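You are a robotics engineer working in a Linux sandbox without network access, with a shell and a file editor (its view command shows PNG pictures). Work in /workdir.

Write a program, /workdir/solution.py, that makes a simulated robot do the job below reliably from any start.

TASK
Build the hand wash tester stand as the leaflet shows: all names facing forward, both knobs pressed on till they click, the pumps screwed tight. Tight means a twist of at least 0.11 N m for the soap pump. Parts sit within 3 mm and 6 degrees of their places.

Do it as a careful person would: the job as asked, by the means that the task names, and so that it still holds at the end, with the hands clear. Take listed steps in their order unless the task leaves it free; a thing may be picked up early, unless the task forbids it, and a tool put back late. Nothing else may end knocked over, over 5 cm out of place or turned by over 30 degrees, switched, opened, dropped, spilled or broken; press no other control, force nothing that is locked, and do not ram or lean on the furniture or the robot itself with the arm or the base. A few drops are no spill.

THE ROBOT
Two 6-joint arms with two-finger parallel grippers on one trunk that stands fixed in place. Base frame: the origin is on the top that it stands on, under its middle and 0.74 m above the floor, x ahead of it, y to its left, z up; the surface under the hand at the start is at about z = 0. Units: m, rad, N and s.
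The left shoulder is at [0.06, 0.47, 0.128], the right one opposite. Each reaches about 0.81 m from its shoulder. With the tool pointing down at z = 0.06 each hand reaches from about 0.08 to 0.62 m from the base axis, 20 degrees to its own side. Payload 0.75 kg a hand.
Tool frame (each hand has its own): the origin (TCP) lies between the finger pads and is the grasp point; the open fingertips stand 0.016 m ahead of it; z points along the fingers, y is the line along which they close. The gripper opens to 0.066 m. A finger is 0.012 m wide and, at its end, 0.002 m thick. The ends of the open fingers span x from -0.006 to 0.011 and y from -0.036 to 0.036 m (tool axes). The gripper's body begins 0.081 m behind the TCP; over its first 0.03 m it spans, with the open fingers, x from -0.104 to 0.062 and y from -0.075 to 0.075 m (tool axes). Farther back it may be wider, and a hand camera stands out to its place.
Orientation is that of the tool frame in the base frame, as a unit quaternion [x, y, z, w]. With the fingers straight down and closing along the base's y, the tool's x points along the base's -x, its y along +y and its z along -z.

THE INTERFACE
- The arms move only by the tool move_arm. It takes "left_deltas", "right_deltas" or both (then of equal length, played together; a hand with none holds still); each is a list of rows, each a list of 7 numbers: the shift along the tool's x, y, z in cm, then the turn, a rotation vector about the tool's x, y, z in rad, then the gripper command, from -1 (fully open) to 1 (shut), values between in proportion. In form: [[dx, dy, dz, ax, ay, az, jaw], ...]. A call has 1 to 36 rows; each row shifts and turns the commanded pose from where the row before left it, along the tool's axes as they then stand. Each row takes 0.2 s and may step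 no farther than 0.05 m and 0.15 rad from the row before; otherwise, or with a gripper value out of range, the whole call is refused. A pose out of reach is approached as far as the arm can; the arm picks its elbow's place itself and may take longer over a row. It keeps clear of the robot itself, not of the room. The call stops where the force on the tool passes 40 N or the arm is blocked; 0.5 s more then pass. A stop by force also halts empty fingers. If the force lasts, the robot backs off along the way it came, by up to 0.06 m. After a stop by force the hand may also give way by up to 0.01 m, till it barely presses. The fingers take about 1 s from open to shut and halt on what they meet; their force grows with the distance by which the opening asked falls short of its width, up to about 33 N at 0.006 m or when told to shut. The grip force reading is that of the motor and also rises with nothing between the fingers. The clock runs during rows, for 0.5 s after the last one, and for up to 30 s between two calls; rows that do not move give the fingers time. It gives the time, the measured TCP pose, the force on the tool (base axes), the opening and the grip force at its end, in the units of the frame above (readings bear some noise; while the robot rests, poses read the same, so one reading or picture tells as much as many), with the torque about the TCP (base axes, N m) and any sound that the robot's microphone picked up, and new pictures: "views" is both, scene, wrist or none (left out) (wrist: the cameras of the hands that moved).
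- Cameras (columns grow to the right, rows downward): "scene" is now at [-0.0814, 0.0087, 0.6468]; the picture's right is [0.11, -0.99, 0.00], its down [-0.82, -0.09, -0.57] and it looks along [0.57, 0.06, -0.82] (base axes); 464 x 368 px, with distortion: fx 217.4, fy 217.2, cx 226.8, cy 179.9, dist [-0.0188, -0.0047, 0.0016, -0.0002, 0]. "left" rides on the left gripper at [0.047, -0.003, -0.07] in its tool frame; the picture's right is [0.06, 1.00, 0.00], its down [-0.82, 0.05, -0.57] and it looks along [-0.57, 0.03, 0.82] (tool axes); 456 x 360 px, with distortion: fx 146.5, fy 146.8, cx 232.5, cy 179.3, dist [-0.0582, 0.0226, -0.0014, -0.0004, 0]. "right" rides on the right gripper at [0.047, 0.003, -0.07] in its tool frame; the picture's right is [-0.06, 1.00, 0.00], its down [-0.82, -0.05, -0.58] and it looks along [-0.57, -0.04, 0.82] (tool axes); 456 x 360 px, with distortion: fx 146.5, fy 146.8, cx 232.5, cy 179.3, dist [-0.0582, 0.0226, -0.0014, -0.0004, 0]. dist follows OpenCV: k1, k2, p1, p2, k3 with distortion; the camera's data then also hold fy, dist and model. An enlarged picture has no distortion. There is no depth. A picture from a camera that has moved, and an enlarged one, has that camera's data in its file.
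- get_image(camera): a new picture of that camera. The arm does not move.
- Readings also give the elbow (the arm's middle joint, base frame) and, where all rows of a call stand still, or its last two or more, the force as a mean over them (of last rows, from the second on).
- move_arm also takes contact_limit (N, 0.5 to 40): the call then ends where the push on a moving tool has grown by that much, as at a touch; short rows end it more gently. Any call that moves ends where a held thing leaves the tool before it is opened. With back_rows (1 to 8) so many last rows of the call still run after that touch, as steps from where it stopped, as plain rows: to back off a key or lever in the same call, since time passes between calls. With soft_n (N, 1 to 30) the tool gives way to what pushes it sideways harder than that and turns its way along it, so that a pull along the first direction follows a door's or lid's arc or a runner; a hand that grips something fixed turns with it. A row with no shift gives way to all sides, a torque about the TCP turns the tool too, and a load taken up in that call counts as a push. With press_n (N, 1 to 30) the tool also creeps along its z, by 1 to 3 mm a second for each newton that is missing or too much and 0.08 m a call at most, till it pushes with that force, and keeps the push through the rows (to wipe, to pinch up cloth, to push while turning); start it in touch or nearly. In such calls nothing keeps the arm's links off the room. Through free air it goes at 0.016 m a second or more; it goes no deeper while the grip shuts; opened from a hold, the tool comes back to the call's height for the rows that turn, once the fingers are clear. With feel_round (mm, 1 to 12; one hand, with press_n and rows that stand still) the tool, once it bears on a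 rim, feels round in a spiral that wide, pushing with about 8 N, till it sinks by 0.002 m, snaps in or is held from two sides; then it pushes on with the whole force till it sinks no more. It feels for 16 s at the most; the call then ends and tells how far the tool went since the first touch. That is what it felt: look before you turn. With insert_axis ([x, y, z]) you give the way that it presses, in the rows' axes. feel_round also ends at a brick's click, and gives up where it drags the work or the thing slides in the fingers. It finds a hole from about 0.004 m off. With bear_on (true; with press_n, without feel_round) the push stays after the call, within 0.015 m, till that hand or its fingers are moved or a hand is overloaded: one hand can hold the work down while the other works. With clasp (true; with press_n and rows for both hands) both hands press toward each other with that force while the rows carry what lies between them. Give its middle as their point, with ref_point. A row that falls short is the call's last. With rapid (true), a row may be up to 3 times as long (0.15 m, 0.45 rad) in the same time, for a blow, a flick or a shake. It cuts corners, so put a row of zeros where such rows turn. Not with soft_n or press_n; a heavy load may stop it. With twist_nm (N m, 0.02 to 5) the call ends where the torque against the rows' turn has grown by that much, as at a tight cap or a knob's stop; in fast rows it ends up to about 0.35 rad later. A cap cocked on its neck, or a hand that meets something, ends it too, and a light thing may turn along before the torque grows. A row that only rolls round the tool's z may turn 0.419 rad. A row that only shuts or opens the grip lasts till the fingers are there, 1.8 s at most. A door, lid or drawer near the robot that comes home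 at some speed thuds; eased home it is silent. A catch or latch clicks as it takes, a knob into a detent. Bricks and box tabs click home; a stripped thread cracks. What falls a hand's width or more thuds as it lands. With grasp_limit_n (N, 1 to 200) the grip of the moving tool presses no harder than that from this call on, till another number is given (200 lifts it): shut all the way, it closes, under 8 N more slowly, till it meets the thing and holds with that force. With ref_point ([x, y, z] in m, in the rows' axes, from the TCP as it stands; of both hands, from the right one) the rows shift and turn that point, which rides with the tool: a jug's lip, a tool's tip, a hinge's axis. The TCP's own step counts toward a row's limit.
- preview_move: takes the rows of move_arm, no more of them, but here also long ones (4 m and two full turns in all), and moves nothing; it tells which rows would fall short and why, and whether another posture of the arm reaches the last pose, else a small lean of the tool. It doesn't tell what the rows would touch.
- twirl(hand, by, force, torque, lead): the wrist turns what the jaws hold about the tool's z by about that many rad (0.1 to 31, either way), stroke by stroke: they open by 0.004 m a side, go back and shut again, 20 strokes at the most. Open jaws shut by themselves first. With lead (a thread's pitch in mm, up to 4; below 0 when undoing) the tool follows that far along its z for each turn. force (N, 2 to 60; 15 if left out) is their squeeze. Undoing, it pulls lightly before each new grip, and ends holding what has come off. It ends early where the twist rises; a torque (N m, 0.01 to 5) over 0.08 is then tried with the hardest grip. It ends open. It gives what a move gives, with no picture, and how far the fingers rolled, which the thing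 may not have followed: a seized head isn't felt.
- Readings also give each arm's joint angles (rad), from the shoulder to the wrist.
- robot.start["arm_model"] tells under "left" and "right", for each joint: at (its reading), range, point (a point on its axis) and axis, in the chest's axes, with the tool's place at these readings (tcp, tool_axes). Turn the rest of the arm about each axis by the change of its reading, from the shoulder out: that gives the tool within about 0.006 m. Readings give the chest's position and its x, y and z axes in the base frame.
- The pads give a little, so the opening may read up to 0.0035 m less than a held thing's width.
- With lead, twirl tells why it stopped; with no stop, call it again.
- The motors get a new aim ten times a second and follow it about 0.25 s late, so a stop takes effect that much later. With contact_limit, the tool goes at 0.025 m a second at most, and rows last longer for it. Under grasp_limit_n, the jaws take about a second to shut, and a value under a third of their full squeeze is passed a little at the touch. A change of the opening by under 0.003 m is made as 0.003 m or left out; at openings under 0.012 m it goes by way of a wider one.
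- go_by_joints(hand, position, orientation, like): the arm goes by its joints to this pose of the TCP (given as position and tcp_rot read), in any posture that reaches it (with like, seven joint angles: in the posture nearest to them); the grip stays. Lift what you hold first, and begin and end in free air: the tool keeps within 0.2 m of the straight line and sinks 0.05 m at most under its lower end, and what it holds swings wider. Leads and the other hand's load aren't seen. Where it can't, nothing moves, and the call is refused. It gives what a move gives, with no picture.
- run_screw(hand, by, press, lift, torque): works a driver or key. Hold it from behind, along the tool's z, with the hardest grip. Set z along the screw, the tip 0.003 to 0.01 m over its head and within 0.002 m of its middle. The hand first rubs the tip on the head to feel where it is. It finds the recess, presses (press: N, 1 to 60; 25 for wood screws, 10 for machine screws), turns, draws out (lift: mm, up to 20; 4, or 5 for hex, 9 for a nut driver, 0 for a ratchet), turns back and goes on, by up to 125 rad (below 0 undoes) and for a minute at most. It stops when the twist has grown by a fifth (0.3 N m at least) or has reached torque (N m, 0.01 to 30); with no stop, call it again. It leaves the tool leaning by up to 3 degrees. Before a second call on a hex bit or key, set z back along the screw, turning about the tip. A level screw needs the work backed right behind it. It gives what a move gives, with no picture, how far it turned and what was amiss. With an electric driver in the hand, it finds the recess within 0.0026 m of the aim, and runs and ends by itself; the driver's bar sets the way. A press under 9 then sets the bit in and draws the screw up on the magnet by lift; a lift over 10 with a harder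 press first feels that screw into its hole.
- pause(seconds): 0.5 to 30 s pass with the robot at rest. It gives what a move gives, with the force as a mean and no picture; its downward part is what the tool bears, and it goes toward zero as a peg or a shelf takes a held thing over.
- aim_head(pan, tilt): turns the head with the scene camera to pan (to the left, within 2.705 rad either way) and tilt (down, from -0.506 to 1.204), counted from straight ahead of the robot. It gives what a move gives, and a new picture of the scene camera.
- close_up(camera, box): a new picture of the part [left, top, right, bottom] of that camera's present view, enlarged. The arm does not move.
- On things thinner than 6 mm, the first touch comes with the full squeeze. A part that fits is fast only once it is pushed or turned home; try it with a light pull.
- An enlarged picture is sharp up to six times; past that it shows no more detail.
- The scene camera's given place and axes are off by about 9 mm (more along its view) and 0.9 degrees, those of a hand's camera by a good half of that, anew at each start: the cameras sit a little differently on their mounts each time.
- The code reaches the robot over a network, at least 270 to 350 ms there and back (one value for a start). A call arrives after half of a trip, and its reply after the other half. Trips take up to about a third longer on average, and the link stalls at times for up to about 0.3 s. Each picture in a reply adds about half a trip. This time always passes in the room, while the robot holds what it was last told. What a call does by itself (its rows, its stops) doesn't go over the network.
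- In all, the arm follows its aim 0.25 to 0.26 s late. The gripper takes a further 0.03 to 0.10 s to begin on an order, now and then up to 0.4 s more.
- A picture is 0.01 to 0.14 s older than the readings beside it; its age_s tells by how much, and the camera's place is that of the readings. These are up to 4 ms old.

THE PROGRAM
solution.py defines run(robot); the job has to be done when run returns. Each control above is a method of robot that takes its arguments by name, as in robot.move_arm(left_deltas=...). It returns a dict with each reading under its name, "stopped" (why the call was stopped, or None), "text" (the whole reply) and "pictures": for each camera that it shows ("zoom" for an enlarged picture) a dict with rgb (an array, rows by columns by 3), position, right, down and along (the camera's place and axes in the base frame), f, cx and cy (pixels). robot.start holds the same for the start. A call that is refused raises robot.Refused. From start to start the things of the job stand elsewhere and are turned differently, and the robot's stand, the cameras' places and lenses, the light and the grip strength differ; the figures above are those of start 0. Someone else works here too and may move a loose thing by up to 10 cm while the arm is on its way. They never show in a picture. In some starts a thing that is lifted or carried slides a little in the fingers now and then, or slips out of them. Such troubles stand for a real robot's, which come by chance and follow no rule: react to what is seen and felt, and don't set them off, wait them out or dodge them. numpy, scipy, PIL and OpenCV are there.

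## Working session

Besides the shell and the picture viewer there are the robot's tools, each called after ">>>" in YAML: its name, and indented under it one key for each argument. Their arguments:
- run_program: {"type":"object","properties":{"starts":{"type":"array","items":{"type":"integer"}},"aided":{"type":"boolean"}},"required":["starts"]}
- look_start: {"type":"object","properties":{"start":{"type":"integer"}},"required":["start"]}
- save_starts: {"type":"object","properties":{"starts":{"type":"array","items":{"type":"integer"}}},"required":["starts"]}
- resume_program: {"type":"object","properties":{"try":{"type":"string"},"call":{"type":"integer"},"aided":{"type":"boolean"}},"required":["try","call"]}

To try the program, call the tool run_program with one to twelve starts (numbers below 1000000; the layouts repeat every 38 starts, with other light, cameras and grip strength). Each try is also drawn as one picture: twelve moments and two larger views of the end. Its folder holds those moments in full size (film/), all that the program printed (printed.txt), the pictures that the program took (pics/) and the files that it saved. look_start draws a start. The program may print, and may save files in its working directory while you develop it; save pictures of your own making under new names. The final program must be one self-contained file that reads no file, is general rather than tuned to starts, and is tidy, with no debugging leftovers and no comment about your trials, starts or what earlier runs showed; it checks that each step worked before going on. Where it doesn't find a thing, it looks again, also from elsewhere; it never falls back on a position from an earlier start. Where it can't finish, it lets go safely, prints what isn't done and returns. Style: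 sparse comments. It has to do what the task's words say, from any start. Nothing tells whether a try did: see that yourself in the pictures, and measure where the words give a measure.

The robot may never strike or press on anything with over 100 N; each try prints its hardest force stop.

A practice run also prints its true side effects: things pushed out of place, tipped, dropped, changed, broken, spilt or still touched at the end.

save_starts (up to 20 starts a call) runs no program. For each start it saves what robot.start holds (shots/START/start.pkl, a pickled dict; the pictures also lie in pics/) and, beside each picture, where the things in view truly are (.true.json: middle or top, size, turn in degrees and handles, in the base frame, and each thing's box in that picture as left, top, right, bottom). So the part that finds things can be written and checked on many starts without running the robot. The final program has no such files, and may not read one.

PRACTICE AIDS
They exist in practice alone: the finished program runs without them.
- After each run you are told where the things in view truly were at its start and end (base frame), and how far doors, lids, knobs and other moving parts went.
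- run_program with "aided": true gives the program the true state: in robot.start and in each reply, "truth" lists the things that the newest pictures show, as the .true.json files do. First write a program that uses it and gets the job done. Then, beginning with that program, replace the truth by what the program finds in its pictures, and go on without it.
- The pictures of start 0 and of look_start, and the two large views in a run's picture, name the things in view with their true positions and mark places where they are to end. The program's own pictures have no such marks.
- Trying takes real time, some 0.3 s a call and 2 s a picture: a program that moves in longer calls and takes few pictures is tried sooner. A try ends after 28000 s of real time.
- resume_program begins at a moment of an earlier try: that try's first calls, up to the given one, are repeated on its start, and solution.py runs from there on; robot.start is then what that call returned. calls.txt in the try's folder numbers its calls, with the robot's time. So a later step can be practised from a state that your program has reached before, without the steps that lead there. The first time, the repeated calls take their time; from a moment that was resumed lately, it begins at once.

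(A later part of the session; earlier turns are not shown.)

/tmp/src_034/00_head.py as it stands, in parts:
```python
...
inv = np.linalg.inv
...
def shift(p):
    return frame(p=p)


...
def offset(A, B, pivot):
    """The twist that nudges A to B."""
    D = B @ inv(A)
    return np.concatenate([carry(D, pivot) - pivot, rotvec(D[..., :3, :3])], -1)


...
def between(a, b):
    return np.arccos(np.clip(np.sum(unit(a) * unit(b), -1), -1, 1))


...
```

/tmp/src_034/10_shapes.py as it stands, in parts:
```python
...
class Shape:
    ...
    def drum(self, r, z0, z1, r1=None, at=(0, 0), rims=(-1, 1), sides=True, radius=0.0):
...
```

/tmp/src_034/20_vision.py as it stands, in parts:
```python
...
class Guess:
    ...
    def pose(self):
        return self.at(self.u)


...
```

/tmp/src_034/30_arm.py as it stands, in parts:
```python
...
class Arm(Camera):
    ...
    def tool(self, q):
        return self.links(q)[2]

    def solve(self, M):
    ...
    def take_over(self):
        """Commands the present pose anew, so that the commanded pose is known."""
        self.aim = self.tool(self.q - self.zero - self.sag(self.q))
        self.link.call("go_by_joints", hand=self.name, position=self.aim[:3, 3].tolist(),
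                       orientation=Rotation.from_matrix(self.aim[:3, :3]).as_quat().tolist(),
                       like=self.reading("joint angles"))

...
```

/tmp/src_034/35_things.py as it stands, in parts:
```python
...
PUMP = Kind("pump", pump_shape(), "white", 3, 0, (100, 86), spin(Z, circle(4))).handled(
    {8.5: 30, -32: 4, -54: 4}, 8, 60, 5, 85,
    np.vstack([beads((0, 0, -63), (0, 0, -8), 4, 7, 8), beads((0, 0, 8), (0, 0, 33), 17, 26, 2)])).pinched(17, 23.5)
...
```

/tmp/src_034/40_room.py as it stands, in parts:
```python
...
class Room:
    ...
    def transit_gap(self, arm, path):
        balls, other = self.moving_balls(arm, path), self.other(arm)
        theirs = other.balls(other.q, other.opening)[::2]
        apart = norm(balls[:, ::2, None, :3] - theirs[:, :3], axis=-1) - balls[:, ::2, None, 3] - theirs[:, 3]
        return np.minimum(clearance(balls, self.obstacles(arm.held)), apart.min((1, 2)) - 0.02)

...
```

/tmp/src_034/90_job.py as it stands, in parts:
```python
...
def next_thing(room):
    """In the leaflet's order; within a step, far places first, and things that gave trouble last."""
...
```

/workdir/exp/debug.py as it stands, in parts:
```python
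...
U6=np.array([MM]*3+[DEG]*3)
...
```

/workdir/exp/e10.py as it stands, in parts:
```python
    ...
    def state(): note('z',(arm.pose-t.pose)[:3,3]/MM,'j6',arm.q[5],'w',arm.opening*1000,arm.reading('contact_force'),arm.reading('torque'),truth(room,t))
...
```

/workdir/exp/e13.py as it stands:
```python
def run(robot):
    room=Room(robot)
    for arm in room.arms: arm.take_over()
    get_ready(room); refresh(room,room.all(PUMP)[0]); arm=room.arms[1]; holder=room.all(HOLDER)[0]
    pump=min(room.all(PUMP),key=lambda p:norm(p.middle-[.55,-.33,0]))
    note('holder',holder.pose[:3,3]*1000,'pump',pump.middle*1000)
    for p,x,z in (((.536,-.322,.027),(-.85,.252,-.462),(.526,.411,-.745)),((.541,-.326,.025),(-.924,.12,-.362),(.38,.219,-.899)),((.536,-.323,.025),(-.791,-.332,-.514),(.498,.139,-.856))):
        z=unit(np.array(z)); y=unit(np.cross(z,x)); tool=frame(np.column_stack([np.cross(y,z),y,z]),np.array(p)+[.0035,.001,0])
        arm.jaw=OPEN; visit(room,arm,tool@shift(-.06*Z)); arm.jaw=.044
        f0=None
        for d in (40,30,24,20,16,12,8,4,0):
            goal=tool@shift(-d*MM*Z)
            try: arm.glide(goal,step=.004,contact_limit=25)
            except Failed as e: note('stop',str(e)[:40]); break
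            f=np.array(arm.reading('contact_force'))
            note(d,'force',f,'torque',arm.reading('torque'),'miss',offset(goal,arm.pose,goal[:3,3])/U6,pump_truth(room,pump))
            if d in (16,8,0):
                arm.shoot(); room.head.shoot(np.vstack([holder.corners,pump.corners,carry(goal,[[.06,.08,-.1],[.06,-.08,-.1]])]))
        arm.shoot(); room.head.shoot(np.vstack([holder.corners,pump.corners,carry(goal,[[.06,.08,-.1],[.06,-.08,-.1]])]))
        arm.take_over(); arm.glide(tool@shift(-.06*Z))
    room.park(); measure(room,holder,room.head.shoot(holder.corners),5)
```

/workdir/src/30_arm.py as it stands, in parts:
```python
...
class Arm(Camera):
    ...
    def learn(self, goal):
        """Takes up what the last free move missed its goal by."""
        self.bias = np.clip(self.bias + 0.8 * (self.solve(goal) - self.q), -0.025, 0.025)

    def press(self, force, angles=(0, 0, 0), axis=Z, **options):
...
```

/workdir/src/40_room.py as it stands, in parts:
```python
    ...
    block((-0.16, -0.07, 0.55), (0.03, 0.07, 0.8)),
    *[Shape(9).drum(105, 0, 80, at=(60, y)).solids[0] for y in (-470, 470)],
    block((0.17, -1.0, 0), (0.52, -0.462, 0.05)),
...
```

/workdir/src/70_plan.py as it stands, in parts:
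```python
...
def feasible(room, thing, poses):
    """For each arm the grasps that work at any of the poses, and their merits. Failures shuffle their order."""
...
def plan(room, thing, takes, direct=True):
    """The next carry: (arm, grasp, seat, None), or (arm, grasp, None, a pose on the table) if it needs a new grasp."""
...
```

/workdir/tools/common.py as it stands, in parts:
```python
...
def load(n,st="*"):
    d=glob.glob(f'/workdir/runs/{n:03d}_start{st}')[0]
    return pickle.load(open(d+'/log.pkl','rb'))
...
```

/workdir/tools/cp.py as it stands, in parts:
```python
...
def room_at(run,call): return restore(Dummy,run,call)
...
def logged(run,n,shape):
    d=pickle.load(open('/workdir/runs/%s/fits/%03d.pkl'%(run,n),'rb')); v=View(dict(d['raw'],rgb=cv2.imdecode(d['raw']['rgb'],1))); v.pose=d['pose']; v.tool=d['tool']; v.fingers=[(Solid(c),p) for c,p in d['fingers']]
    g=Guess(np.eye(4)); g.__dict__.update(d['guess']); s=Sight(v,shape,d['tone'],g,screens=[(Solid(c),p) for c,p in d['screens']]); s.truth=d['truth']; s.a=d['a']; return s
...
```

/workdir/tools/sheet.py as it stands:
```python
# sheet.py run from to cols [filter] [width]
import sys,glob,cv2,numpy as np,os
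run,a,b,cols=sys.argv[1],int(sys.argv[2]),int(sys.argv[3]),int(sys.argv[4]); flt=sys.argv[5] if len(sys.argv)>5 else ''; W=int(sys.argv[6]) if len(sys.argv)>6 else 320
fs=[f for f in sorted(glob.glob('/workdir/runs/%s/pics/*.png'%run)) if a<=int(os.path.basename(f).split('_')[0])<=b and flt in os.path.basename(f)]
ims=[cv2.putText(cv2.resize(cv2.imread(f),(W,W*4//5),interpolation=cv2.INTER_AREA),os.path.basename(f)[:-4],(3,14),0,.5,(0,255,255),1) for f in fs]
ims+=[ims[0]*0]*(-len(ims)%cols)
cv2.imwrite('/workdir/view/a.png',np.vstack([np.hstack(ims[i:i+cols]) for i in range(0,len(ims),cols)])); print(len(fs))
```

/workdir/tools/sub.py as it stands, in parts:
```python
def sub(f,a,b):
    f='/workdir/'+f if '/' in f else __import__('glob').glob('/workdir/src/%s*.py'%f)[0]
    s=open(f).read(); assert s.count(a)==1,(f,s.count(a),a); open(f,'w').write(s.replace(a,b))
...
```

```bash
cd /workdir && sed -i 's/refresh(room,room.all(PUMP)\[0\])/refresh(room,room.all(BOTTLE)[0])/' exp/e13.py && tools/mk.sh e13 && sed -n 375,412p src/60_search.py
```

```text
def find_base(room):
    """Looks for the base with the scene camera, then with those of the free hands."""
    room.put_base(None)
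    room.put_base(spot_base(room, room.head))
    for arm in room.arms:
        if room.base.pose is None and not arm.held:
            visit(room, arm, shift((0.22, 0.1 * arm.side, 0.27)) @ spin(Y, np.pi))
            room.put_base(spot_base(room, arm))
            room.park(arm)
    if room.base.pose is None:
        room.base.failures += 1
        raise Failed("the base is nowhere to be seen")


def check_base(room):
    room.park()
    view = room.head.shoot()
    if room.base.pose is None or not see_base(room, view, slack=5):
        find_base(room)
    return view


def count_pumps(room):
    """A neck that shows its colour bears no pump; any other does."""
    for bottle in room.all(BOTTLE):
        rim = carry(bottle.pose, (NECK_TOP * Z + 8 * spin(Z, circle(12))[:, :3, 0]) * MM)
        bare = sample(room.picture.tone(bottle.tone), room.picture.project(rim)[None]).mean() > 0.06
        booked = [pump for pump in room.all(PUMP) if pump.placed and norm((pump.seat - bottle.seat)[:2, 3]) < 0.01]
        missing = sorted((pump for pump in room.all(PUMP) if pump.pose is None), key=lambda pump: pump.sought)
        for pump in (booked if bare else [] if booked else missing[:1]):
            pump.seat = shift((*bottle.seat[:2, 3], THREAD_TOP * MM))
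            pump.pose, pump.placed, pump.crooked, pump.wound = room.base.pose @ pump.seat, True, True, 0
            if bare:
                pump.lose(pump.middle)
            note("neck", bottle.name, bare)
```

>>> run_program:
  starts: [140]
  aided: true

```text
start 140: the program ran to its end; ended at 315 s after 159 calls; force stops 0; side effects: none; picture: runs/036_start140/film.png
truly, at the start (base frame, m): tester base middle [0.313, -0.028, 0.048], turned -88.0 degrees; pink tester bottle middle [0.299, 0.272, 0.047], turned -66.0 degrees; pink scent tile middle [0.282, 0.159, 0.015], turned -164.0 degrees; yellow tester bottle middle [0.444, 0.241, 0.047], turned 149.0 degrees; yellow scent tile middle [0.303, 0.448, 0.015], turned -93.0 degrees; green tester bottle middle [0.509, 0.394, 0.047], turned 67.0 degrees; green scent tile middle [0.197, 0.043, 0.015], turned -6.0 degrees; purple tester bottle middle [0.155, 0.216, 0.047], turned 29.0 degrees; purple scent tile middle [0.134, 0.328, 0.015], turned -111.0 degrees; locking bar middle [0.442, 0.031, 0.015], turned -82.0 degrees; soap pump middle [0.196, -0.368, 0.019], turned -56.0 degrees; soap pump middle [0.558, -0.327, 0.019], turned -144.0 degrees; soap pump middle [0.046, -0.167, 0.019], turned 30.0 degrees; soap pump middle [0.111, -0.058, 0.019], turned 83.0 degrees; locking knob middle [0.2, -0.119, 0.009], turned 40.0 degrees; locking knob middle [0.558, -0.246, 0.009], turned 55.0 degrees
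truly, at the end (base frame, m): tester base middle [0.313, -0.028, 0.048], turned -88.0 degrees; pink tester bottle middle [0.299, 0.272, 0.047], turned -66.0 degrees; pink scent tile middle [0.282, 0.159, 0.015], turned -164.0 degrees; yellow tester bottle middle [0.444, 0.241, 0.047], turned 149.0 degrees; yellow scent tile middle [0.303, 0.448, 0.015], turned -93.0 degrees; green tester bottle middle [0.509, 0.394, 0.047], turned 67.0 degrees; green scent tile middle [0.197, 0.043, 0.015], turned -6.0 degrees; purple tester bottle middle [0.155, 0.216, 0.047], turned 29.0 degrees; purple scent tile middle [0.134, 0.328, 0.015], turned -111.0 degrees; locking bar middle [0.442, 0.031, 0.015], turned -82.0 degrees; soap pump middle [0.196, -0.368, 0.019], turned -56.0 degrees; soap pump middle [0.563, -0.327, 0.016], turned 90.0 degrees; soap pump middle [0.046, -0.167, 0.019], turned 30.0 degrees; soap pump middle [0.111, -0.058, 0.019], turned 83.0 degrees; locking knob middle [0.2, -0.119, 0.009], turned 40.0 degrees; locking knob middle [0.558, -0.246, 0.009], turned 55.0 degrees
```

```bash
cd /workdir && grep -A60 "holder \[" runs/036_start140/debug.txt | tail -36 | cut -c1-210; python tools/sheet.py 036_start140 70 160 5 "" 340
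```

```text
[67 114s]#24 measure pump 0.867 1.0 [ 0.13 -0.07 -0.03 -0.05 -0.21  0.11]
[67 114s] spot pump [(0.78, 0), (0.72, 0), (0.73, 0)]
[68 114s]#25 measure pump 0.836 1.0 [ 0.27  0.04  0.11  0.9   0.19 -0.29]
[68 114s] spot pump [(0.72, 0), (0.73, 0), (0.66, 0)]
[69 114s]#26 measure pump 0.882 1.0 [ 0.21  0.27 -0.22 -0.98  0.47 -0.54]
[69 114s] spot pump [(0.73, 0), (0.66, 0), (0.55, 0)]
[70 114s]#27 measure pump 0.714 0.959 [-0.05  0.11  0.34  1.21 -0.55  0.46]
[70 114s] holder [ 382.82 -256.55    3.44] pump [ 558.67 -318.71   20.28]
[73 229s] 40 force [-0.8  1.   0.4] torque [0.01, 0.02, 0.05] miss [-2.71  1.2  -0.17  0.07  0.41  0.38] ([0.558, -0.327, 0.019], -144.0, 100)
[75 231s] 30 force [-0.9 -0.6 -0.1] torque [-0.03, 0.04, 0.01] miss [-0.9  -0.8   0.01 -0.26  0.12  0.26] ([0.558, -0.327, 0.019], -144.0, 100)
[77 234s] 24 force [0.8 0.6 0.6] torque [0.0, 0.06, 0.01] miss [-1.19  0.12  0.32  0.02  0.13  0.23] ([0.558, -0.327, 0.019], -144.0, 100)
[79 236s] 20 force [-0.9 -1.1 -1.5] torque [0.04, 0.01, 0.07] miss [-1.02 -0.2  -1.22 -0.24  0.25  0.33] ([0.558, -0.327, 0.019], -144.0, 100)
[81 238s] 16 force [-2.8 -0.9  0.2] torque [-0.04, -0.05, 0.01] miss [-2.66  1.21 -1.05 -0.18  0.35  0.52] ([0.558, -0.327, 0.019], -144.0, 100)
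[85 241s] 12 force [ 0.5  0.2 -0.7] torque [-0.03, -0.05, 0.01] miss [ 0.13  0.02  1.1   0.01 -0.06  0.22] ([0.558, -0.327, 0.019], -144.0, 100)
[87 243s] 8 force [0.7 0.2 0.2] torque [0.0, 0.02, 0.04] miss [-1.61  0.42 -0.32 -0.2   0.18  0.24] ([0.558, -0.327, 0.019], -144.0, 100)
[91 246s] 4 force [-0.5  0.3  0.1] torque [-0.05, 0.0, -0.07] miss [-1.21 -0.19  0.33 -0.01  0.21  0.05] ([0.558, -0.327, 0.019], -144.0, 100)
[93 248s] 0 force [-0.5  0.3  0.9] torque [0.02, 0.01, -0.05] miss [ 1.22 -0.48  4.22  0.19 -0.48  0.05] ([0.558, -0.327, 0.019], -144.0, 100)
[102 258s] 40 force [ 1.3  0.1 -0.2] torque [0.01, 0.04, -0.01] miss [-0.08  0.99  0.95  0.09 -0.21  0.18] ([0.558, -0.327, 0.019], -144.0, 100)
[104 260s] 30 force [-1.3  0.6  0.6] torque [0.0, 0.05, -0.01] miss [-1.43  0.16  0.17  0.06  0.15  0.04] ([0.558, -0.327, 0.019], -144.0, 100)
[106 262s] 24 force [-1.7  0.6 -0.6] torque [0.03, -0.06, 0.02] miss [-1.94 -1.05 -0.8  -0.06  0.15  0.18] ([0.558, -0.327, 0.019], -144.0, 100)
[108 264s] 20 force [-1.   0.1 -0.6] torque [-0.01, -0.04, -0.01] miss [-0.86  0.51 -0.79 -0.26  0.15  0.17] ([0.558, -0.327, 0.019], -144.0, 100)
[110 266s] 16 force [-1.3 -0.8  0.4] torque [0.05, 0.02, 0.0] miss [-1.1   0.2   0.3  -0.26  0.26  0.19] ([0.559, -0.327, 0.018], -139.0, 99)
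[114 269s] 12 force [ 2.2 -0.3 -0.4] torque [0.0, -0.02, 0.0] miss [ 1.69  0.94  1.19 -0.1  -0.2   0.07] ([0.561, -0.327, 0.014], -97.0, 90)
[116 272s] 8 force [0.4 0.  1.1] torque [0.06, 0.05, 0.03] miss [-0.42  2.45  2.11  0.06 -0.2   0.01] ([0.56, -0.326, 0.018], -167.0, 95)
[120 275s] 4 force [ 1.2  0.2 -0.6] torque [-0.01, 0.06, 0.03] miss [ 1.1   0.87 -0.45 -0.15 -0.07  0.  ] ([0.561, -0.328, 0.016], 85.0, 90)
[122 277s] 0 force [-1.2 -0.6  1.7] torque [-0.06, -0.06, -0.02] miss [-0.04  0.18  0.97 -0.09 -0.05 -0.2 ] ([0.561, -0.328, 0.016], 87.0, 90)
[131 287s] 40 force [-1.4 -1.4 -0.7] torque [0.02, -0.05, 0.01] miss [-1.93 -1.15 -1.75 -0.32  0.31 -0.  ] ([0.561, -0.328, 0.016], 86.0, 90)
[133 289s] 30 force [-1.  -0.8 -0.8] torque [-0.03, -0.01, 0.02] miss [-0.92 -0.31 -0.74 -0.29  0.32  0.04] ([0.561, -0.328, 0.016], 86.0, 90)
[135 291s] 24 force [ 0.5 -0.8 -0.5] torque [-0.01, 0.04, 0.01] miss [-1.08 -0.22 -1.41 -0.17  0.36  0.11] ([0.561, -0.328, 0.016], 86.0, 90)
[137 293s] 20 force [-1.8  0.8  0.2] torque [0.05, -0.06, -0.04] miss [-0.93 -0.17 -1.32  0.05  0.16 -0.28] ([0.562, -0.327, 0.016], 88.0, 90)
[139 295s] 16 force [-1.  -0.4  0. ] torque [0.03, -0.02, 0.01] miss [-1.76 -0.61 -1.71 -0.05  0.16  0.06] ([0.562, -0.327, 0.017], 102.0, 92)
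[143 298s] 12 force [-0.2 -0.3 -1.4] torque [-0.05, -0.01, 0.02] miss [-1.97 -0.69 -1.46 -0.17  0.14  0.16] ([0.563, -0.327, 0.016], 90.0, 90)
[145 300s] 8 force [-1.1 -0.2 -0.6] torque [0.01, -0.02, 0.01] miss [-1.67 -0.69 -0.87 -0.11  0.13 -0.27] ([0.563, -0.327, 0.016], 90.0, 90)
[149 303s] 4 force [0.  0.6 0.3] torque [-0.04, 0.08, -0.05] miss [-1.   -0.33 -0.49  0.06  0.32 -0.24] ([0.563, -0.327, 0.016], 90.0, 90)
[151 305s] 0 force [1.5 1.8 0.6] torque [0.01, 0.06, -0.02] miss [ 0.13  0.08 -0.42 -0.11  0.02  0.22] ([0.563, -0.327, 0.016], 90.0, 90)
[159 314s]#28 measure pump holder 1.0 1.0 [-0.03  0.01  0.03 -0.01  0.   -0.  ]
56
```

View /workdir/view/a.png

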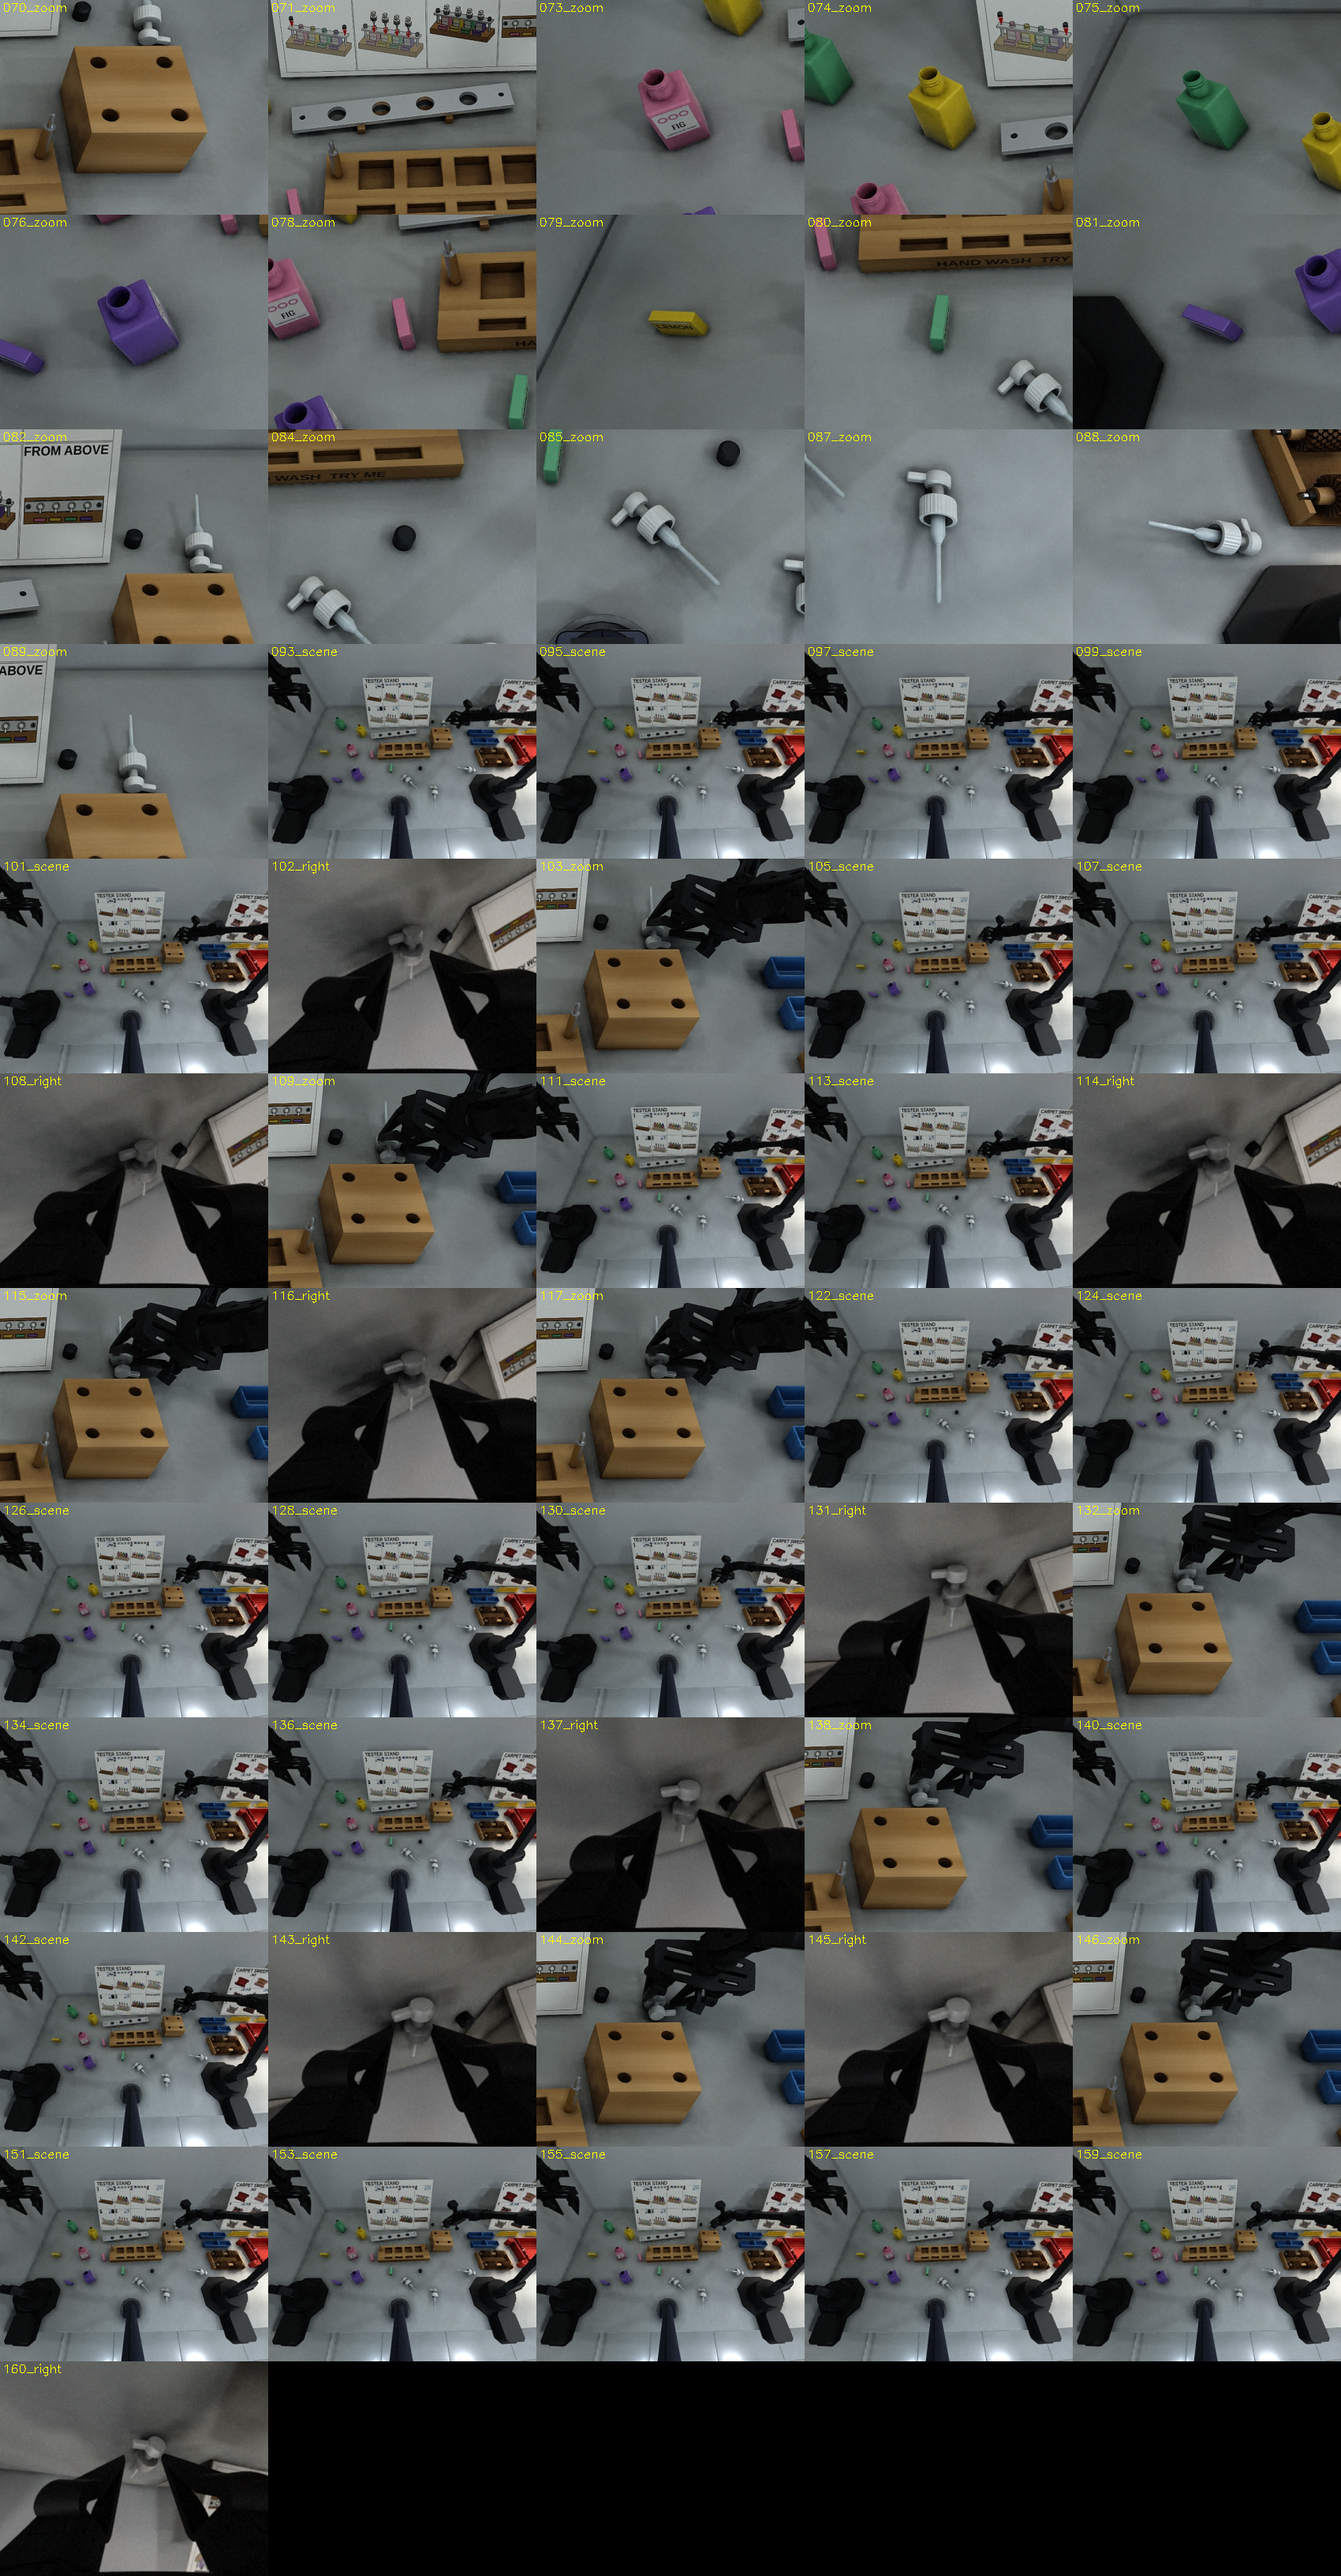

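```bash
cd /workdir && cat > /tmp/h.py <<'E'
exec(open('/workdir/tools/cp.py').read())
np.set_printoptions(precision=2,suppress=True,linewidth=200)
def note(*a,**k): pass
for c,n in ((556,202),(568,205),(586,210),(607,215),(714,None)):
    r=room_at('034_start140',c); t=next_thing(r)
    arm,grasp,_,_=plan(r,t,feasible(r,t,t.pose[None]))
    so=t.pose@inv(grasp)@shift(-.06*Z)
    if n is None:
        import re
        n=int(re.search(r'\[716 \d+s\]#(\d+)',open('/workdir/runs/034_start140/debug.txt').read())[1])
    s=logged('034_start140',n,PUMP.shape)
    print(c,'standoff q',arm.solve(so),'actual q',arm.solve(s.view.tool),'miss',offset(so,s.view.tool,so[:3,3])/U6,'bias',arm.bias*1000)
E
python /tmp/h.py; sed -n '556,617p' runs/034_start140/calls.txt | tr '\n' ';'; cat runs/034_start140/pics/654_zoom.json | head -c 900
```

```text
556 standoff q [ 0.74 -0.43  2.51 -0.1   1.21 -0.66] actual q [ 0.75 -0.43  2.51 -0.11  1.21 -0.65] miss [ 1.88 -1.14  0.07 -0.74 -0.45 -0.04] bias [  1.57   0.97  -0.73 -13.11   3.44   7.66]
568 standoff q [ 0.12  0.18  2.09  1.03  0.41 -0.61] actual q [ 0.12  0.2   2.12  1.01  0.39 -0.59] miss [ -9.79  -5.45 -21.04  -1.43   2.51  -0.72] bias [ -0.15  25.    25.    -6.18 -25.     6.98]
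586 standoff q [0.22 0.24 1.84 0.22 0.64 0.15] actual q [0.23 0.26 1.87 0.22 0.61 0.15] miss [ -7.02  -1.07 -18.78  -0.45   1.62  -0.22] bias [ -0.15  25.    25.    -6.18 -25.     6.98]
607 standoff q [ 0.31  0.18  1.97 -0.05  0.45 -0.04] actual q [ 0.34  0.2   2.   -0.02  0.42 -0.06] miss [-10.27  13.63 -16.72   0.16   1.37   2.08] bias [ 25.  25.  25.  25. -25. -25.]
714 standoff q [ 0.43  0.34  1.65 -0.35  1.    1.2 ] actual q [ 0.45  0.36  1.64 -0.38  1.02  1.23] miss [-2.03  2.98 -4.63 -1.56  0.57 -0.61] bias [ 14.83  25.   -20.25 -21.64  22.08  25.  ]
556 1314.7 s get_image;557 1323.2 s move_arm;558 1323.5 s close_up;559 1326.3 s move_arm;560 1327.4 s move_arm;561 1329.6 s move_arm;562 1330.6 s go_by_joints;563 1331.6 s go_by_joints;564 1333.4 s move_arm;565 1335.2 s move_arm;566 1339.7 s move_arm;567 1340.0 s get_image;568 1340.7 s close_up;569 1345.9 s move_arm;570 1346.2 s close_up;571 1350.7 s move_arm;572 1351.7 s go_by_joints;573 1352.7 s go_by_joints;574 1354.5 s move_arm;575 1356.2 s move_arm;576 1359.9 s move_arm;577 1360.2 s get_image;578 1360.9 s close_up;579 1367.3 s move_arm;580 1367.6 s close_up;581 1369.3 s go_by_joints;582 1370.3 s go_by_joints;583 1372.1 s move_arm;584 1373.9 s move_arm;585 1378.7 s move_arm;586 1379.0 s get_image;587 1383.6 s move_arm;588 1383.8 s close_up;589 1387.9 s move_arm;590 1388.9 s go_by_joints;591 1389.9 s go_by_joints;592 1391.8 s move_arm;593 1393.6 s move_arm;594 1397.0 s move_arm;595 1397.3 s get_image;596 1398.0 s close_up;597 1403.8 s move_arm;598 1404.1 s close_up;599 1406.2 s move_arm;600 1408.0 s move_arm;601 1409.8 s move_arm;602 1410.8 s go_by_joints;603 1411.8 s go_by_joints;604 1413.6 s move_arm;605 1415.4 s move_arm;606 1420.0 s move_arm;607 1420.3 s get_image;608 1424.9 s move_arm;609 1425.2 s close_up;610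 1429.7 s move_arm;611 1430.8 s go_by_joints;612 1431.8 s go_by_joints;613 1433.6 s move_arm;614 1435.4 s move_arm;615 1439.0 s move_arm;616 1439.3 s get_image;617 1440.0 s close_up;{"position": [0.4235, -0.3535, 0.0944], "right": [-0.2771, 0.9601, 0.0369], "down": [0.4486, 0.0953, 0.8887], "along": [0.8497, 0.2629, -0.4572], "f": 400.0, "cx": 290.5, "cy": 248.0, "age_s": 0.103}
```

```bash
cd /workdir && cat > /tmp/h.py <<'E'
import pickle,glob,numpy as np
np.set_printoptions(precision=1,suppress=True,linewidth=200)
B=[];N=[]
for f in glob.glob('/workdir/runs/03[14]_*/cp_*.pkl'):
    th,arms,_,_=pickle.load(open(f,'rb'))
    for a in arms:
        if np.any(a['bias']) and 'start140' not in f: B.append(a['bias']*1000); N.append(f[14:])
B=np.array(B); B,i=np.unique(B,axis=0,return_index=True); N=np.array(N)[i]; print(len(B))
for p in (50,90,97,99,100): print(p,np.percentile(np.abs(B),p,axis=0))
print('mean',B.mean(0))
for k in np.argsort(-np.abs(B[:,:3]).max(1))[:8]: print(N[k],B[k])
E
python /tmp/h.py; grep -n "learn(" src/*.py; grep -h "out of reach" runs/03[0-4]*/debug.txt | sed 's/.*approached as far as the arm can: //' | sed 's/[0-9]\+/N/g' | cut -c1-100| sort | uniq -c | sort -rn | head
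```

```text
490
50 [1.5 2.2 3.4 1.5 2.3 2.3]
90 [3.6 5.3 8.7 6.  6.4 5.7]
97 [ 4.7  7.8 13.4  8.9  9.   7.4]
99 [ 5.5  9.1 16.1 10.8 10.2  8.8]
100 [ 8.3 16.2 19.1 21.2 13.5 16.4]
mean [-0.1  0.2 -2.3 -0.1  0.2  0.2]
031_start124/cp_592.pkl [  3.7   8.9 -19.1   7.1   3.7   6.9]
034_start65/cp_369.pkl [-0.4 -9.  18.4  8.5 -3.1 -5.8]
031_start131/cp_335.pkl [ -2.5   3.1 -18.3   3.5  12.5  -2.9]
034_start60/cp_282.pkl [ -0.3   7.3 -16.9  -2.4   9.5   2.3]
034_start58/cp_220.pkl [-3.7 -4.8 16.5  0.6 -7.8 -0.6]
031_start82/cp_212.pkl [  3.3  16.2 -15.9   0.3   6.4  12.1]
034_start59/cp_191.pkl [  0.7   6.3 -16.   -2.9   2.3   2.3]
034_start26/cp_417.pkl [ -0.3   9.2 -16.   -0.8  10.2   7.4]
src/30_arm.py:216:    def learn(self, goal):
src/80_handling.py:54:    arm.learn(near)
src/80_handling.py:173:        arm.learn(tool_at(heights[-1]))
src/80_handling.py:207:    arm.learn(near)
src/85_screwing.py:89:        arm.learn(top)
      5 row N (row N: the arm would meet the robot's body; short by N.N m and N.N rad)
```

```bash
cd /workdir && python - <<'E'
exec(open('/workdir/tools/sub.py').read())
sub('30','''        """Takes up what the last free move missed its goal by."""
        self.bias = np.clip(self.bias + 0.8 * (self.solve(goal) - self.q), -0.025, 0.025)
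''','''        """Takes up what the last free move missed its goal by, unless the robot cut that move short."""
        if "out of reach" not in self.link.state["text"]:
            self.bias = np.clip(self.bias + 0.8 * (self.solve(goal) - self.q), -0.02, 0.02)
''')
sub('90','''    for arm in room.arms:
        with suppress(Failed):
            arm.take_over()
            if arm.held:''','''    for arm in room.arms:
        arm.bias = np.zeros(6)
        with suppress(Failed):
            arm.take_over()
            if arm.held:''')
sub('40','drum(105, 0, 80','drum(118, 0, 80')
E
cat tools/plan_test.py; sed -n 170,192p src/80_handling.py; ls shots | tr '\n' ' '; nproc
```

```text
exec(open('/workdir/tools/cp.py').read())
def from_truth(st):
    room=Room(Dummy); room.unseen=[]
    d=json.load(open('/workdir/shots/%d/pics/000_scene.true.json'%st)); d=d if isinstance(d,list) else d['things']
    for t in room.things:
        c=[x for x in d if x['name'].split()[-1]==t.name.split()[-1] and (t.tone not in COLOURS or t.tone in x['name']) and x['centre'][1]>-.46]
        if t.kind is LEAFLET: t.pose=shift(.52*X); continue
        if t.kind is BAR_REST: continue
        if t.kind is HOLDER:
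            v=View(pickle.load(open('/workdir/shots/%d/start.pkl'%st,'rb'))['pictures']['scene'])
            o=[o for o in candidates(room,[v],t) if -.4<o[1][1,3]<-.15]
            if o: t.pose=max(o,key=lambda o:o[0])[1]; print('holder',t.pose[:2,3],end=' ')
            continue
        if not c: print('(no %s)'%t.name,end=' '); continue
        x=c[0]; d.remove(x); yaw=x['yaw']*DEG
        if t.kind is PUMP and x['centre'][2]>.04: t.pose=shift((*x['centre'][:2],HOLDER_TOP*MM)); t.crooked=True; t.nozzle=yaw; continue
        if t.kind is PUMP: yaw+=45*DEG; t.nozzle=np.pi/2
        t.pose=shift((*x['centre'][:2],0))@spin(Z,yaw)@t.rest; t.evidence[0]=2
    return room
if __name__=='__main__':
 for st in map(int,sys.argv[1:]):
  print(st,end=': '); room=from_truth(st); t0=time.time()
  for kind in (BOTTLE,TILE,BAR,KNOB,PUMP):
   for i in range(16):
    todo=[t for t in room.all(kind) if not t.placed and t.pose is not None and t.failures<2]
    if not todo: break
    t=min(todo,key=lambda t:(t.failures,-norm(t.middle-carry(room.base.pose,t.seat[:3,3])) if kind.sides else 0))
    try: arm,g,seat_,pose=plan(room,t,feasible(room,t,t.pose[None]))
    except Failed as f: print('FAIL',t.name,t.middle,end=' | '); t.failures+=1; continue
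    if pose is None: pose=room.base.pose@seat_; t.seat=seat_; t.placed=True
    else: print('DETOUR',t.name,end=' | '); pass
    m=[merits(room,arm,t,p[None],g[None])[0,0] for p in (t.pose,pose)]
    if min(m)<-3.5: print(t.name,np.round(m,1),end=' | ')
    t.pose=pose; t.crooked=False
    if t.placed and kind is PUMP: t.nozzle=0; t.seat=shift(t.seat[:3,3]-.008*Z); t.pose=room.base.pose@t.seat
  print('LEFT',[t.name for t in room.things[4:] if not t.placed],'%.0fs'%(time.time()-t0),flush=True)

    def go_to(*heights):
        arm.glide(*map(tool_at, heights), step=0.006, dwell=2)
        arm.learn(tool_at(heights[-1]))

    planned = tool_at(0)
    visit(room, arm, tool_at(kind.hover))
    for attempt in range(3):
        for _ in range(4):
            if look() < 0.0035 or kind is not PUMP:  # a pump's tube enters from up here
                break
            go_to(kind.hover + 0.008, kind.hover)
        top = tool_at(kind.entry + 0.012)
        go_to(0.95 * kind.hover, kind.entry + 0.012)
        if look() < 0.009 and (arm.pose - top)[2, 3] < 0.011 and feel_in(arm, room.base.pose @ seat, top, 6 + attempt):
            thing.done = kind is KNOB and push_till_click(arm, clicks)
            thing.seat, thing.placed = seat, True
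            slack = widest(room, arm, thing, room.base.pose @ seat, arm.grasp, PAST_NOZZLE) if kind is PUMP else 0
            let_go(arm, kind.standoff, slack)
            arm.grip(OPEN)
            room.put_base(room.base.pose)
            if kind.sides:
                look_at_stand(room, arm)
0 1 10 11 12 13 14 15 16 17 18 19 2 3 4 5 6 7 8 9 2
```

>>> save_starts:
  starts: [20,21,22,23,24,25,26,27]

```text
shots/20: start.pkl, pics/000_scene.true.json, pics/000_right.true.json, pics/000_left.true.json
shots/21: start.pkl, pics/000_scene.true.json, pics/000_right.true.json, pics/000_left.true.json
shots/22: start.pkl, pics/000_scene.true.json, pics/000_right.true.json, pics/000_left.true.json
shots/23: start.pkl, pics/000_scene.true.json, pics/000_right.true.json, pics/000_left.true.json
shots/24: start.pkl, pics/000_scene.true.json, pics/000_right.true.json, pics/000_left.true.json
shots/25: start.pkl, pics/000_scene.true.json, pics/000_right.true.json, pics/000_left.true.json
shots/26: start.pkl, pics/000_scene.true.json, pics/000_right.true.json, pics/000_left.true.json
shots/27: start.pkl, pics/000_scene.true.json, pics/000_right.true.json, pics/000_left.true.json
```

```bash
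cd /workdir && grep -B4 -A6 "no free way" runs/034_start140/debug.txt runs/034_start24/debug.txt | cut -d- -f2- | cut -c1-170
```

```text
[76 245s] at grasp [-0.36 -0.27  0.37 -0.19  0.03  0.05]
[77 247s] gripped purple bottle 41.0 21.1
[79 249s]#30 held purple bottle 1.0 47 [-0.31  0.15 -0.55  0.02  0.01  0.02]
[79 249s] insert 0.09 [ 0.02 -0.5  -0.87]
runs/034_start140/debug.txt:[79 249s] FAILED purple bottle no free way for the left arm
[88 266s]#31 base 0.931 375 [-0.    0.07 -0.06  0.02 -0.01 -0.01] [0.66 0.39 0.98 0.36 0.36 0.28]
[89 266s]#32 held purple bottle 0.979 46 [ 0.06 -0.03 -0.07  0.01 -0.05  0.03]
[89 266s] CHECKPOINT 89
[89 266s] insert 0.09 [ 0.02 -0.5  -0.87]
runs/034_start140/debug.txt:[89 266s] FAILED purple bottle no free way for the left arm
[93 273s]#33 base 0.921 371 [ 0.08 -0.01 -0.09  0.01 -0.01  0.  ] [0.66 0.39 0.98 0.36 0.36 0.28]
[94 273s]#34 held purple bottle 0.979 46 [-0.02 -0.    0.01  0.01 -0.04  0.03]
[94 273s] CHECKPOINT 94
[94 273s] detour 2.306 15
[94 273s] stage [0.11 0.05 0.  ]
[96 280s]#35 held purple bottle 1.0 48 [ 0.   -0.09 -0.03  0.05  0.03  0.03]
-
[76 262s] at grasp [-0.03 -0.69  0.52 -0.28 -0.06  0.26]
[77 264s] gripped pink bottle 40.9 33.2
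[79 266s]#30 held pink bottle 0.962 100 [ 0.45  0.02 -0.48 -0.    0.02 -0.04]
[79 266s] insert -0.09 [-0.14 -0.75 -0.64]
runs/034_start24/debug.txt:[79 266s] FAILED pink bottle no free way for the left arm
[88 285s]#31 base 0.815 331 [-0.02 -0.06  0.09 -0.01  0.02  0.01] [0.55 0.36 0.95 0.36 0.37 0.24]
[89 285s]#32 held pink bottle 0.952 99 [ 0.01 -0.01  0.01 -0.02 -0.01  0.  ]
[89 285s] CHECKPOINT 89
[89 285s] insert -0.09 [-0.14 -0.75 -0.64]
[92 295s]#33 held pink bottle 0.933 97 [ 0.1  -0.02 -0.07 -0.02  0.03  0.04]
[92 295s]#34 base 1.0 46 [ 0.37 -1.41 -0.1  -0.09 -0.04  0.38] [0.91 1.32 0.79 0.34 0.39 0.52]
```

```bash
cd /workdir && cat > /tmp/h.py <<'E'
exec(open('/workdir/tools/cp.py').read())
np.set_printoptions(precision=2,suppress=True,linewidth=200)
def note(*a,**k): pass
r=room_at('034_start140',89); arm=r.bearer; t=arm.held
for a in r.arms:
    r.link.state=dict(r.link.state,**{a.name+'_position':a.aim[:3,3],a.name+'_tcp_rot':Rotation.from_matrix(a.aim[:3,:3]).as_quat(),a.name+'_grip_width':.041 if a.held else .066})
_,_,seat_,pose=plan(r,t,{arm:(arm.grasp[None],np.zeros(1))},True)
goal=arm.solve(r.base.pose@seat_@shift(t.kind.hover*Z)@inv(arm.grasp))
print('origin',arm.solve(arm.origin),'q',arm.q,'goal',goal,r.transit_gap(arm,np.array([arm.q,goal])))
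for s in (arm.solve(arm.origin),arm.q):
    p=np.linspace(s,goal,11); print(r.transit_gap(arm,p)*1000, between((arm.tool(p)@arm.grasp)[:,:3,2],Z))
E
python /tmp/h.py; (timeout 500 python tools/plan_test.py 0 1 2 3 4 5 6 7 8 9 10 11 12 13 > /tmp/p1.txt 2>&1 & timeout 500 python tools/plan_test.py 14 15 16 17 18 19 20 21 22 23 24 25 26 27 > /tmp/p2.txt 2>&1; wait); cat /tmp/p1.txt /tmp/p2.txt | sed 's/holder \[[^]]*\]//' | cut -c1-230
```

```text
origin [-1.56 -0.05  2.16  0.47  1.33  0.88] q [-0.47 -0.27  1.72  0.53  1.62  1.67] goal [-1.06  0.76  0.88 -0.26  1.04 -2.6 ] [0.04 0.02]
[45.02  9.33 36.12 21.99  6.43  9.41 24.96 14.23 11.77 16.05 17.16] [0.   0.21 0.39 0.53 0.62 0.65 0.62 0.53 0.4  0.22 0.  ]
[36.65 50.   50.   50.   50.   50.   50.   50.   50.   43.74 17.16] [0.02 0.27 0.49 0.67 0.78 0.82 0.78 0.67 0.49 0.26 0.  ]
0:  LEFT [] 10s
1:  DETOUR pump | pump [-4.1 -3.5] | LEFT [] 20s
2:  DETOUR green bottle | DETOUR purple bottle | pump [-0.9 -4.5] | LEFT [] 13s
3:  DETOUR pump | LEFT [] 15s
4:  LEFT [] 10s
5:  DETOUR purple tile | DETOUR pink tile | LEFT [] 10s
6:  DETOUR pump | DETOUR pump | pump [-7.8 -5.6] | LEFT [] 19s
7:  pump [-2.6 -4.2] | pump [-3.8 -4.2] | DETOUR pump | DETOUR pump | LEFT [] 21s
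8:  DETOUR pump | LEFT [] 15s
9:  DETOUR purple bottle | DETOUR pump | LEFT [] 15s
10:  FAIL pump [ 0.41 -0.19  0.02] | DETOUR pump | DETOUR pump | FAIL pump [ 0.41 -0.19  0.02] | LEFT ['pump'] 32s
11:  DETOUR purple tile | DETOUR pump | pump [-3.9 -2.8] | LEFT [] 28s
12:  DETOUR pump | pump [-2.8 -4.9] | DETOUR pump | DETOUR pump | pump [-2.2 -3.9] | LEFT [] 37s
13:  DETOUR purple tile | DETOUR pump | LEFT [] 12s
14:  (no pump) LEFT ['pump'] 10s
15:  pump [-3.7 -4.2] | LEFT [] 9s
16:  LEFT [] 7s
17:  (no knob) DETOUR pump | LEFT ['knob'] 13s
18:  DETOUR pump | LEFT [] 17s
19:  knob [-2.2 -3.6] | DETOUR pump | LEFT [] 14s
20:  DETOUR pump | LEFT [] 13s
21:  DETOUR purple tile | LEFT [] 8s
22:  DETOUR pink bottle | DETOUR pink tile | DETOUR pump | DETOUR pump | LEFT [] 40s
23:  pump [-4.2 -1.7] | DETOUR pump | DETOUR pump | LEFT [] 31s
24:  DETOUR pink bottle | DETOUR pink tile | pump [-3.6 -1.4] | DETOUR pump | LEFT [] 16s
25:  DETOUR purple tile | DETOUR green tile | LEFT [] 10s
26:  DETOUR purple tile | DETOUR pump | pump [-4.7 -2.1] | LEFT [] 18s
27:  DETOUR green tile | DETOUR yellow tile | DETOUR pump | pump [-4.1 -3.8] | LEFT [] 25s
```

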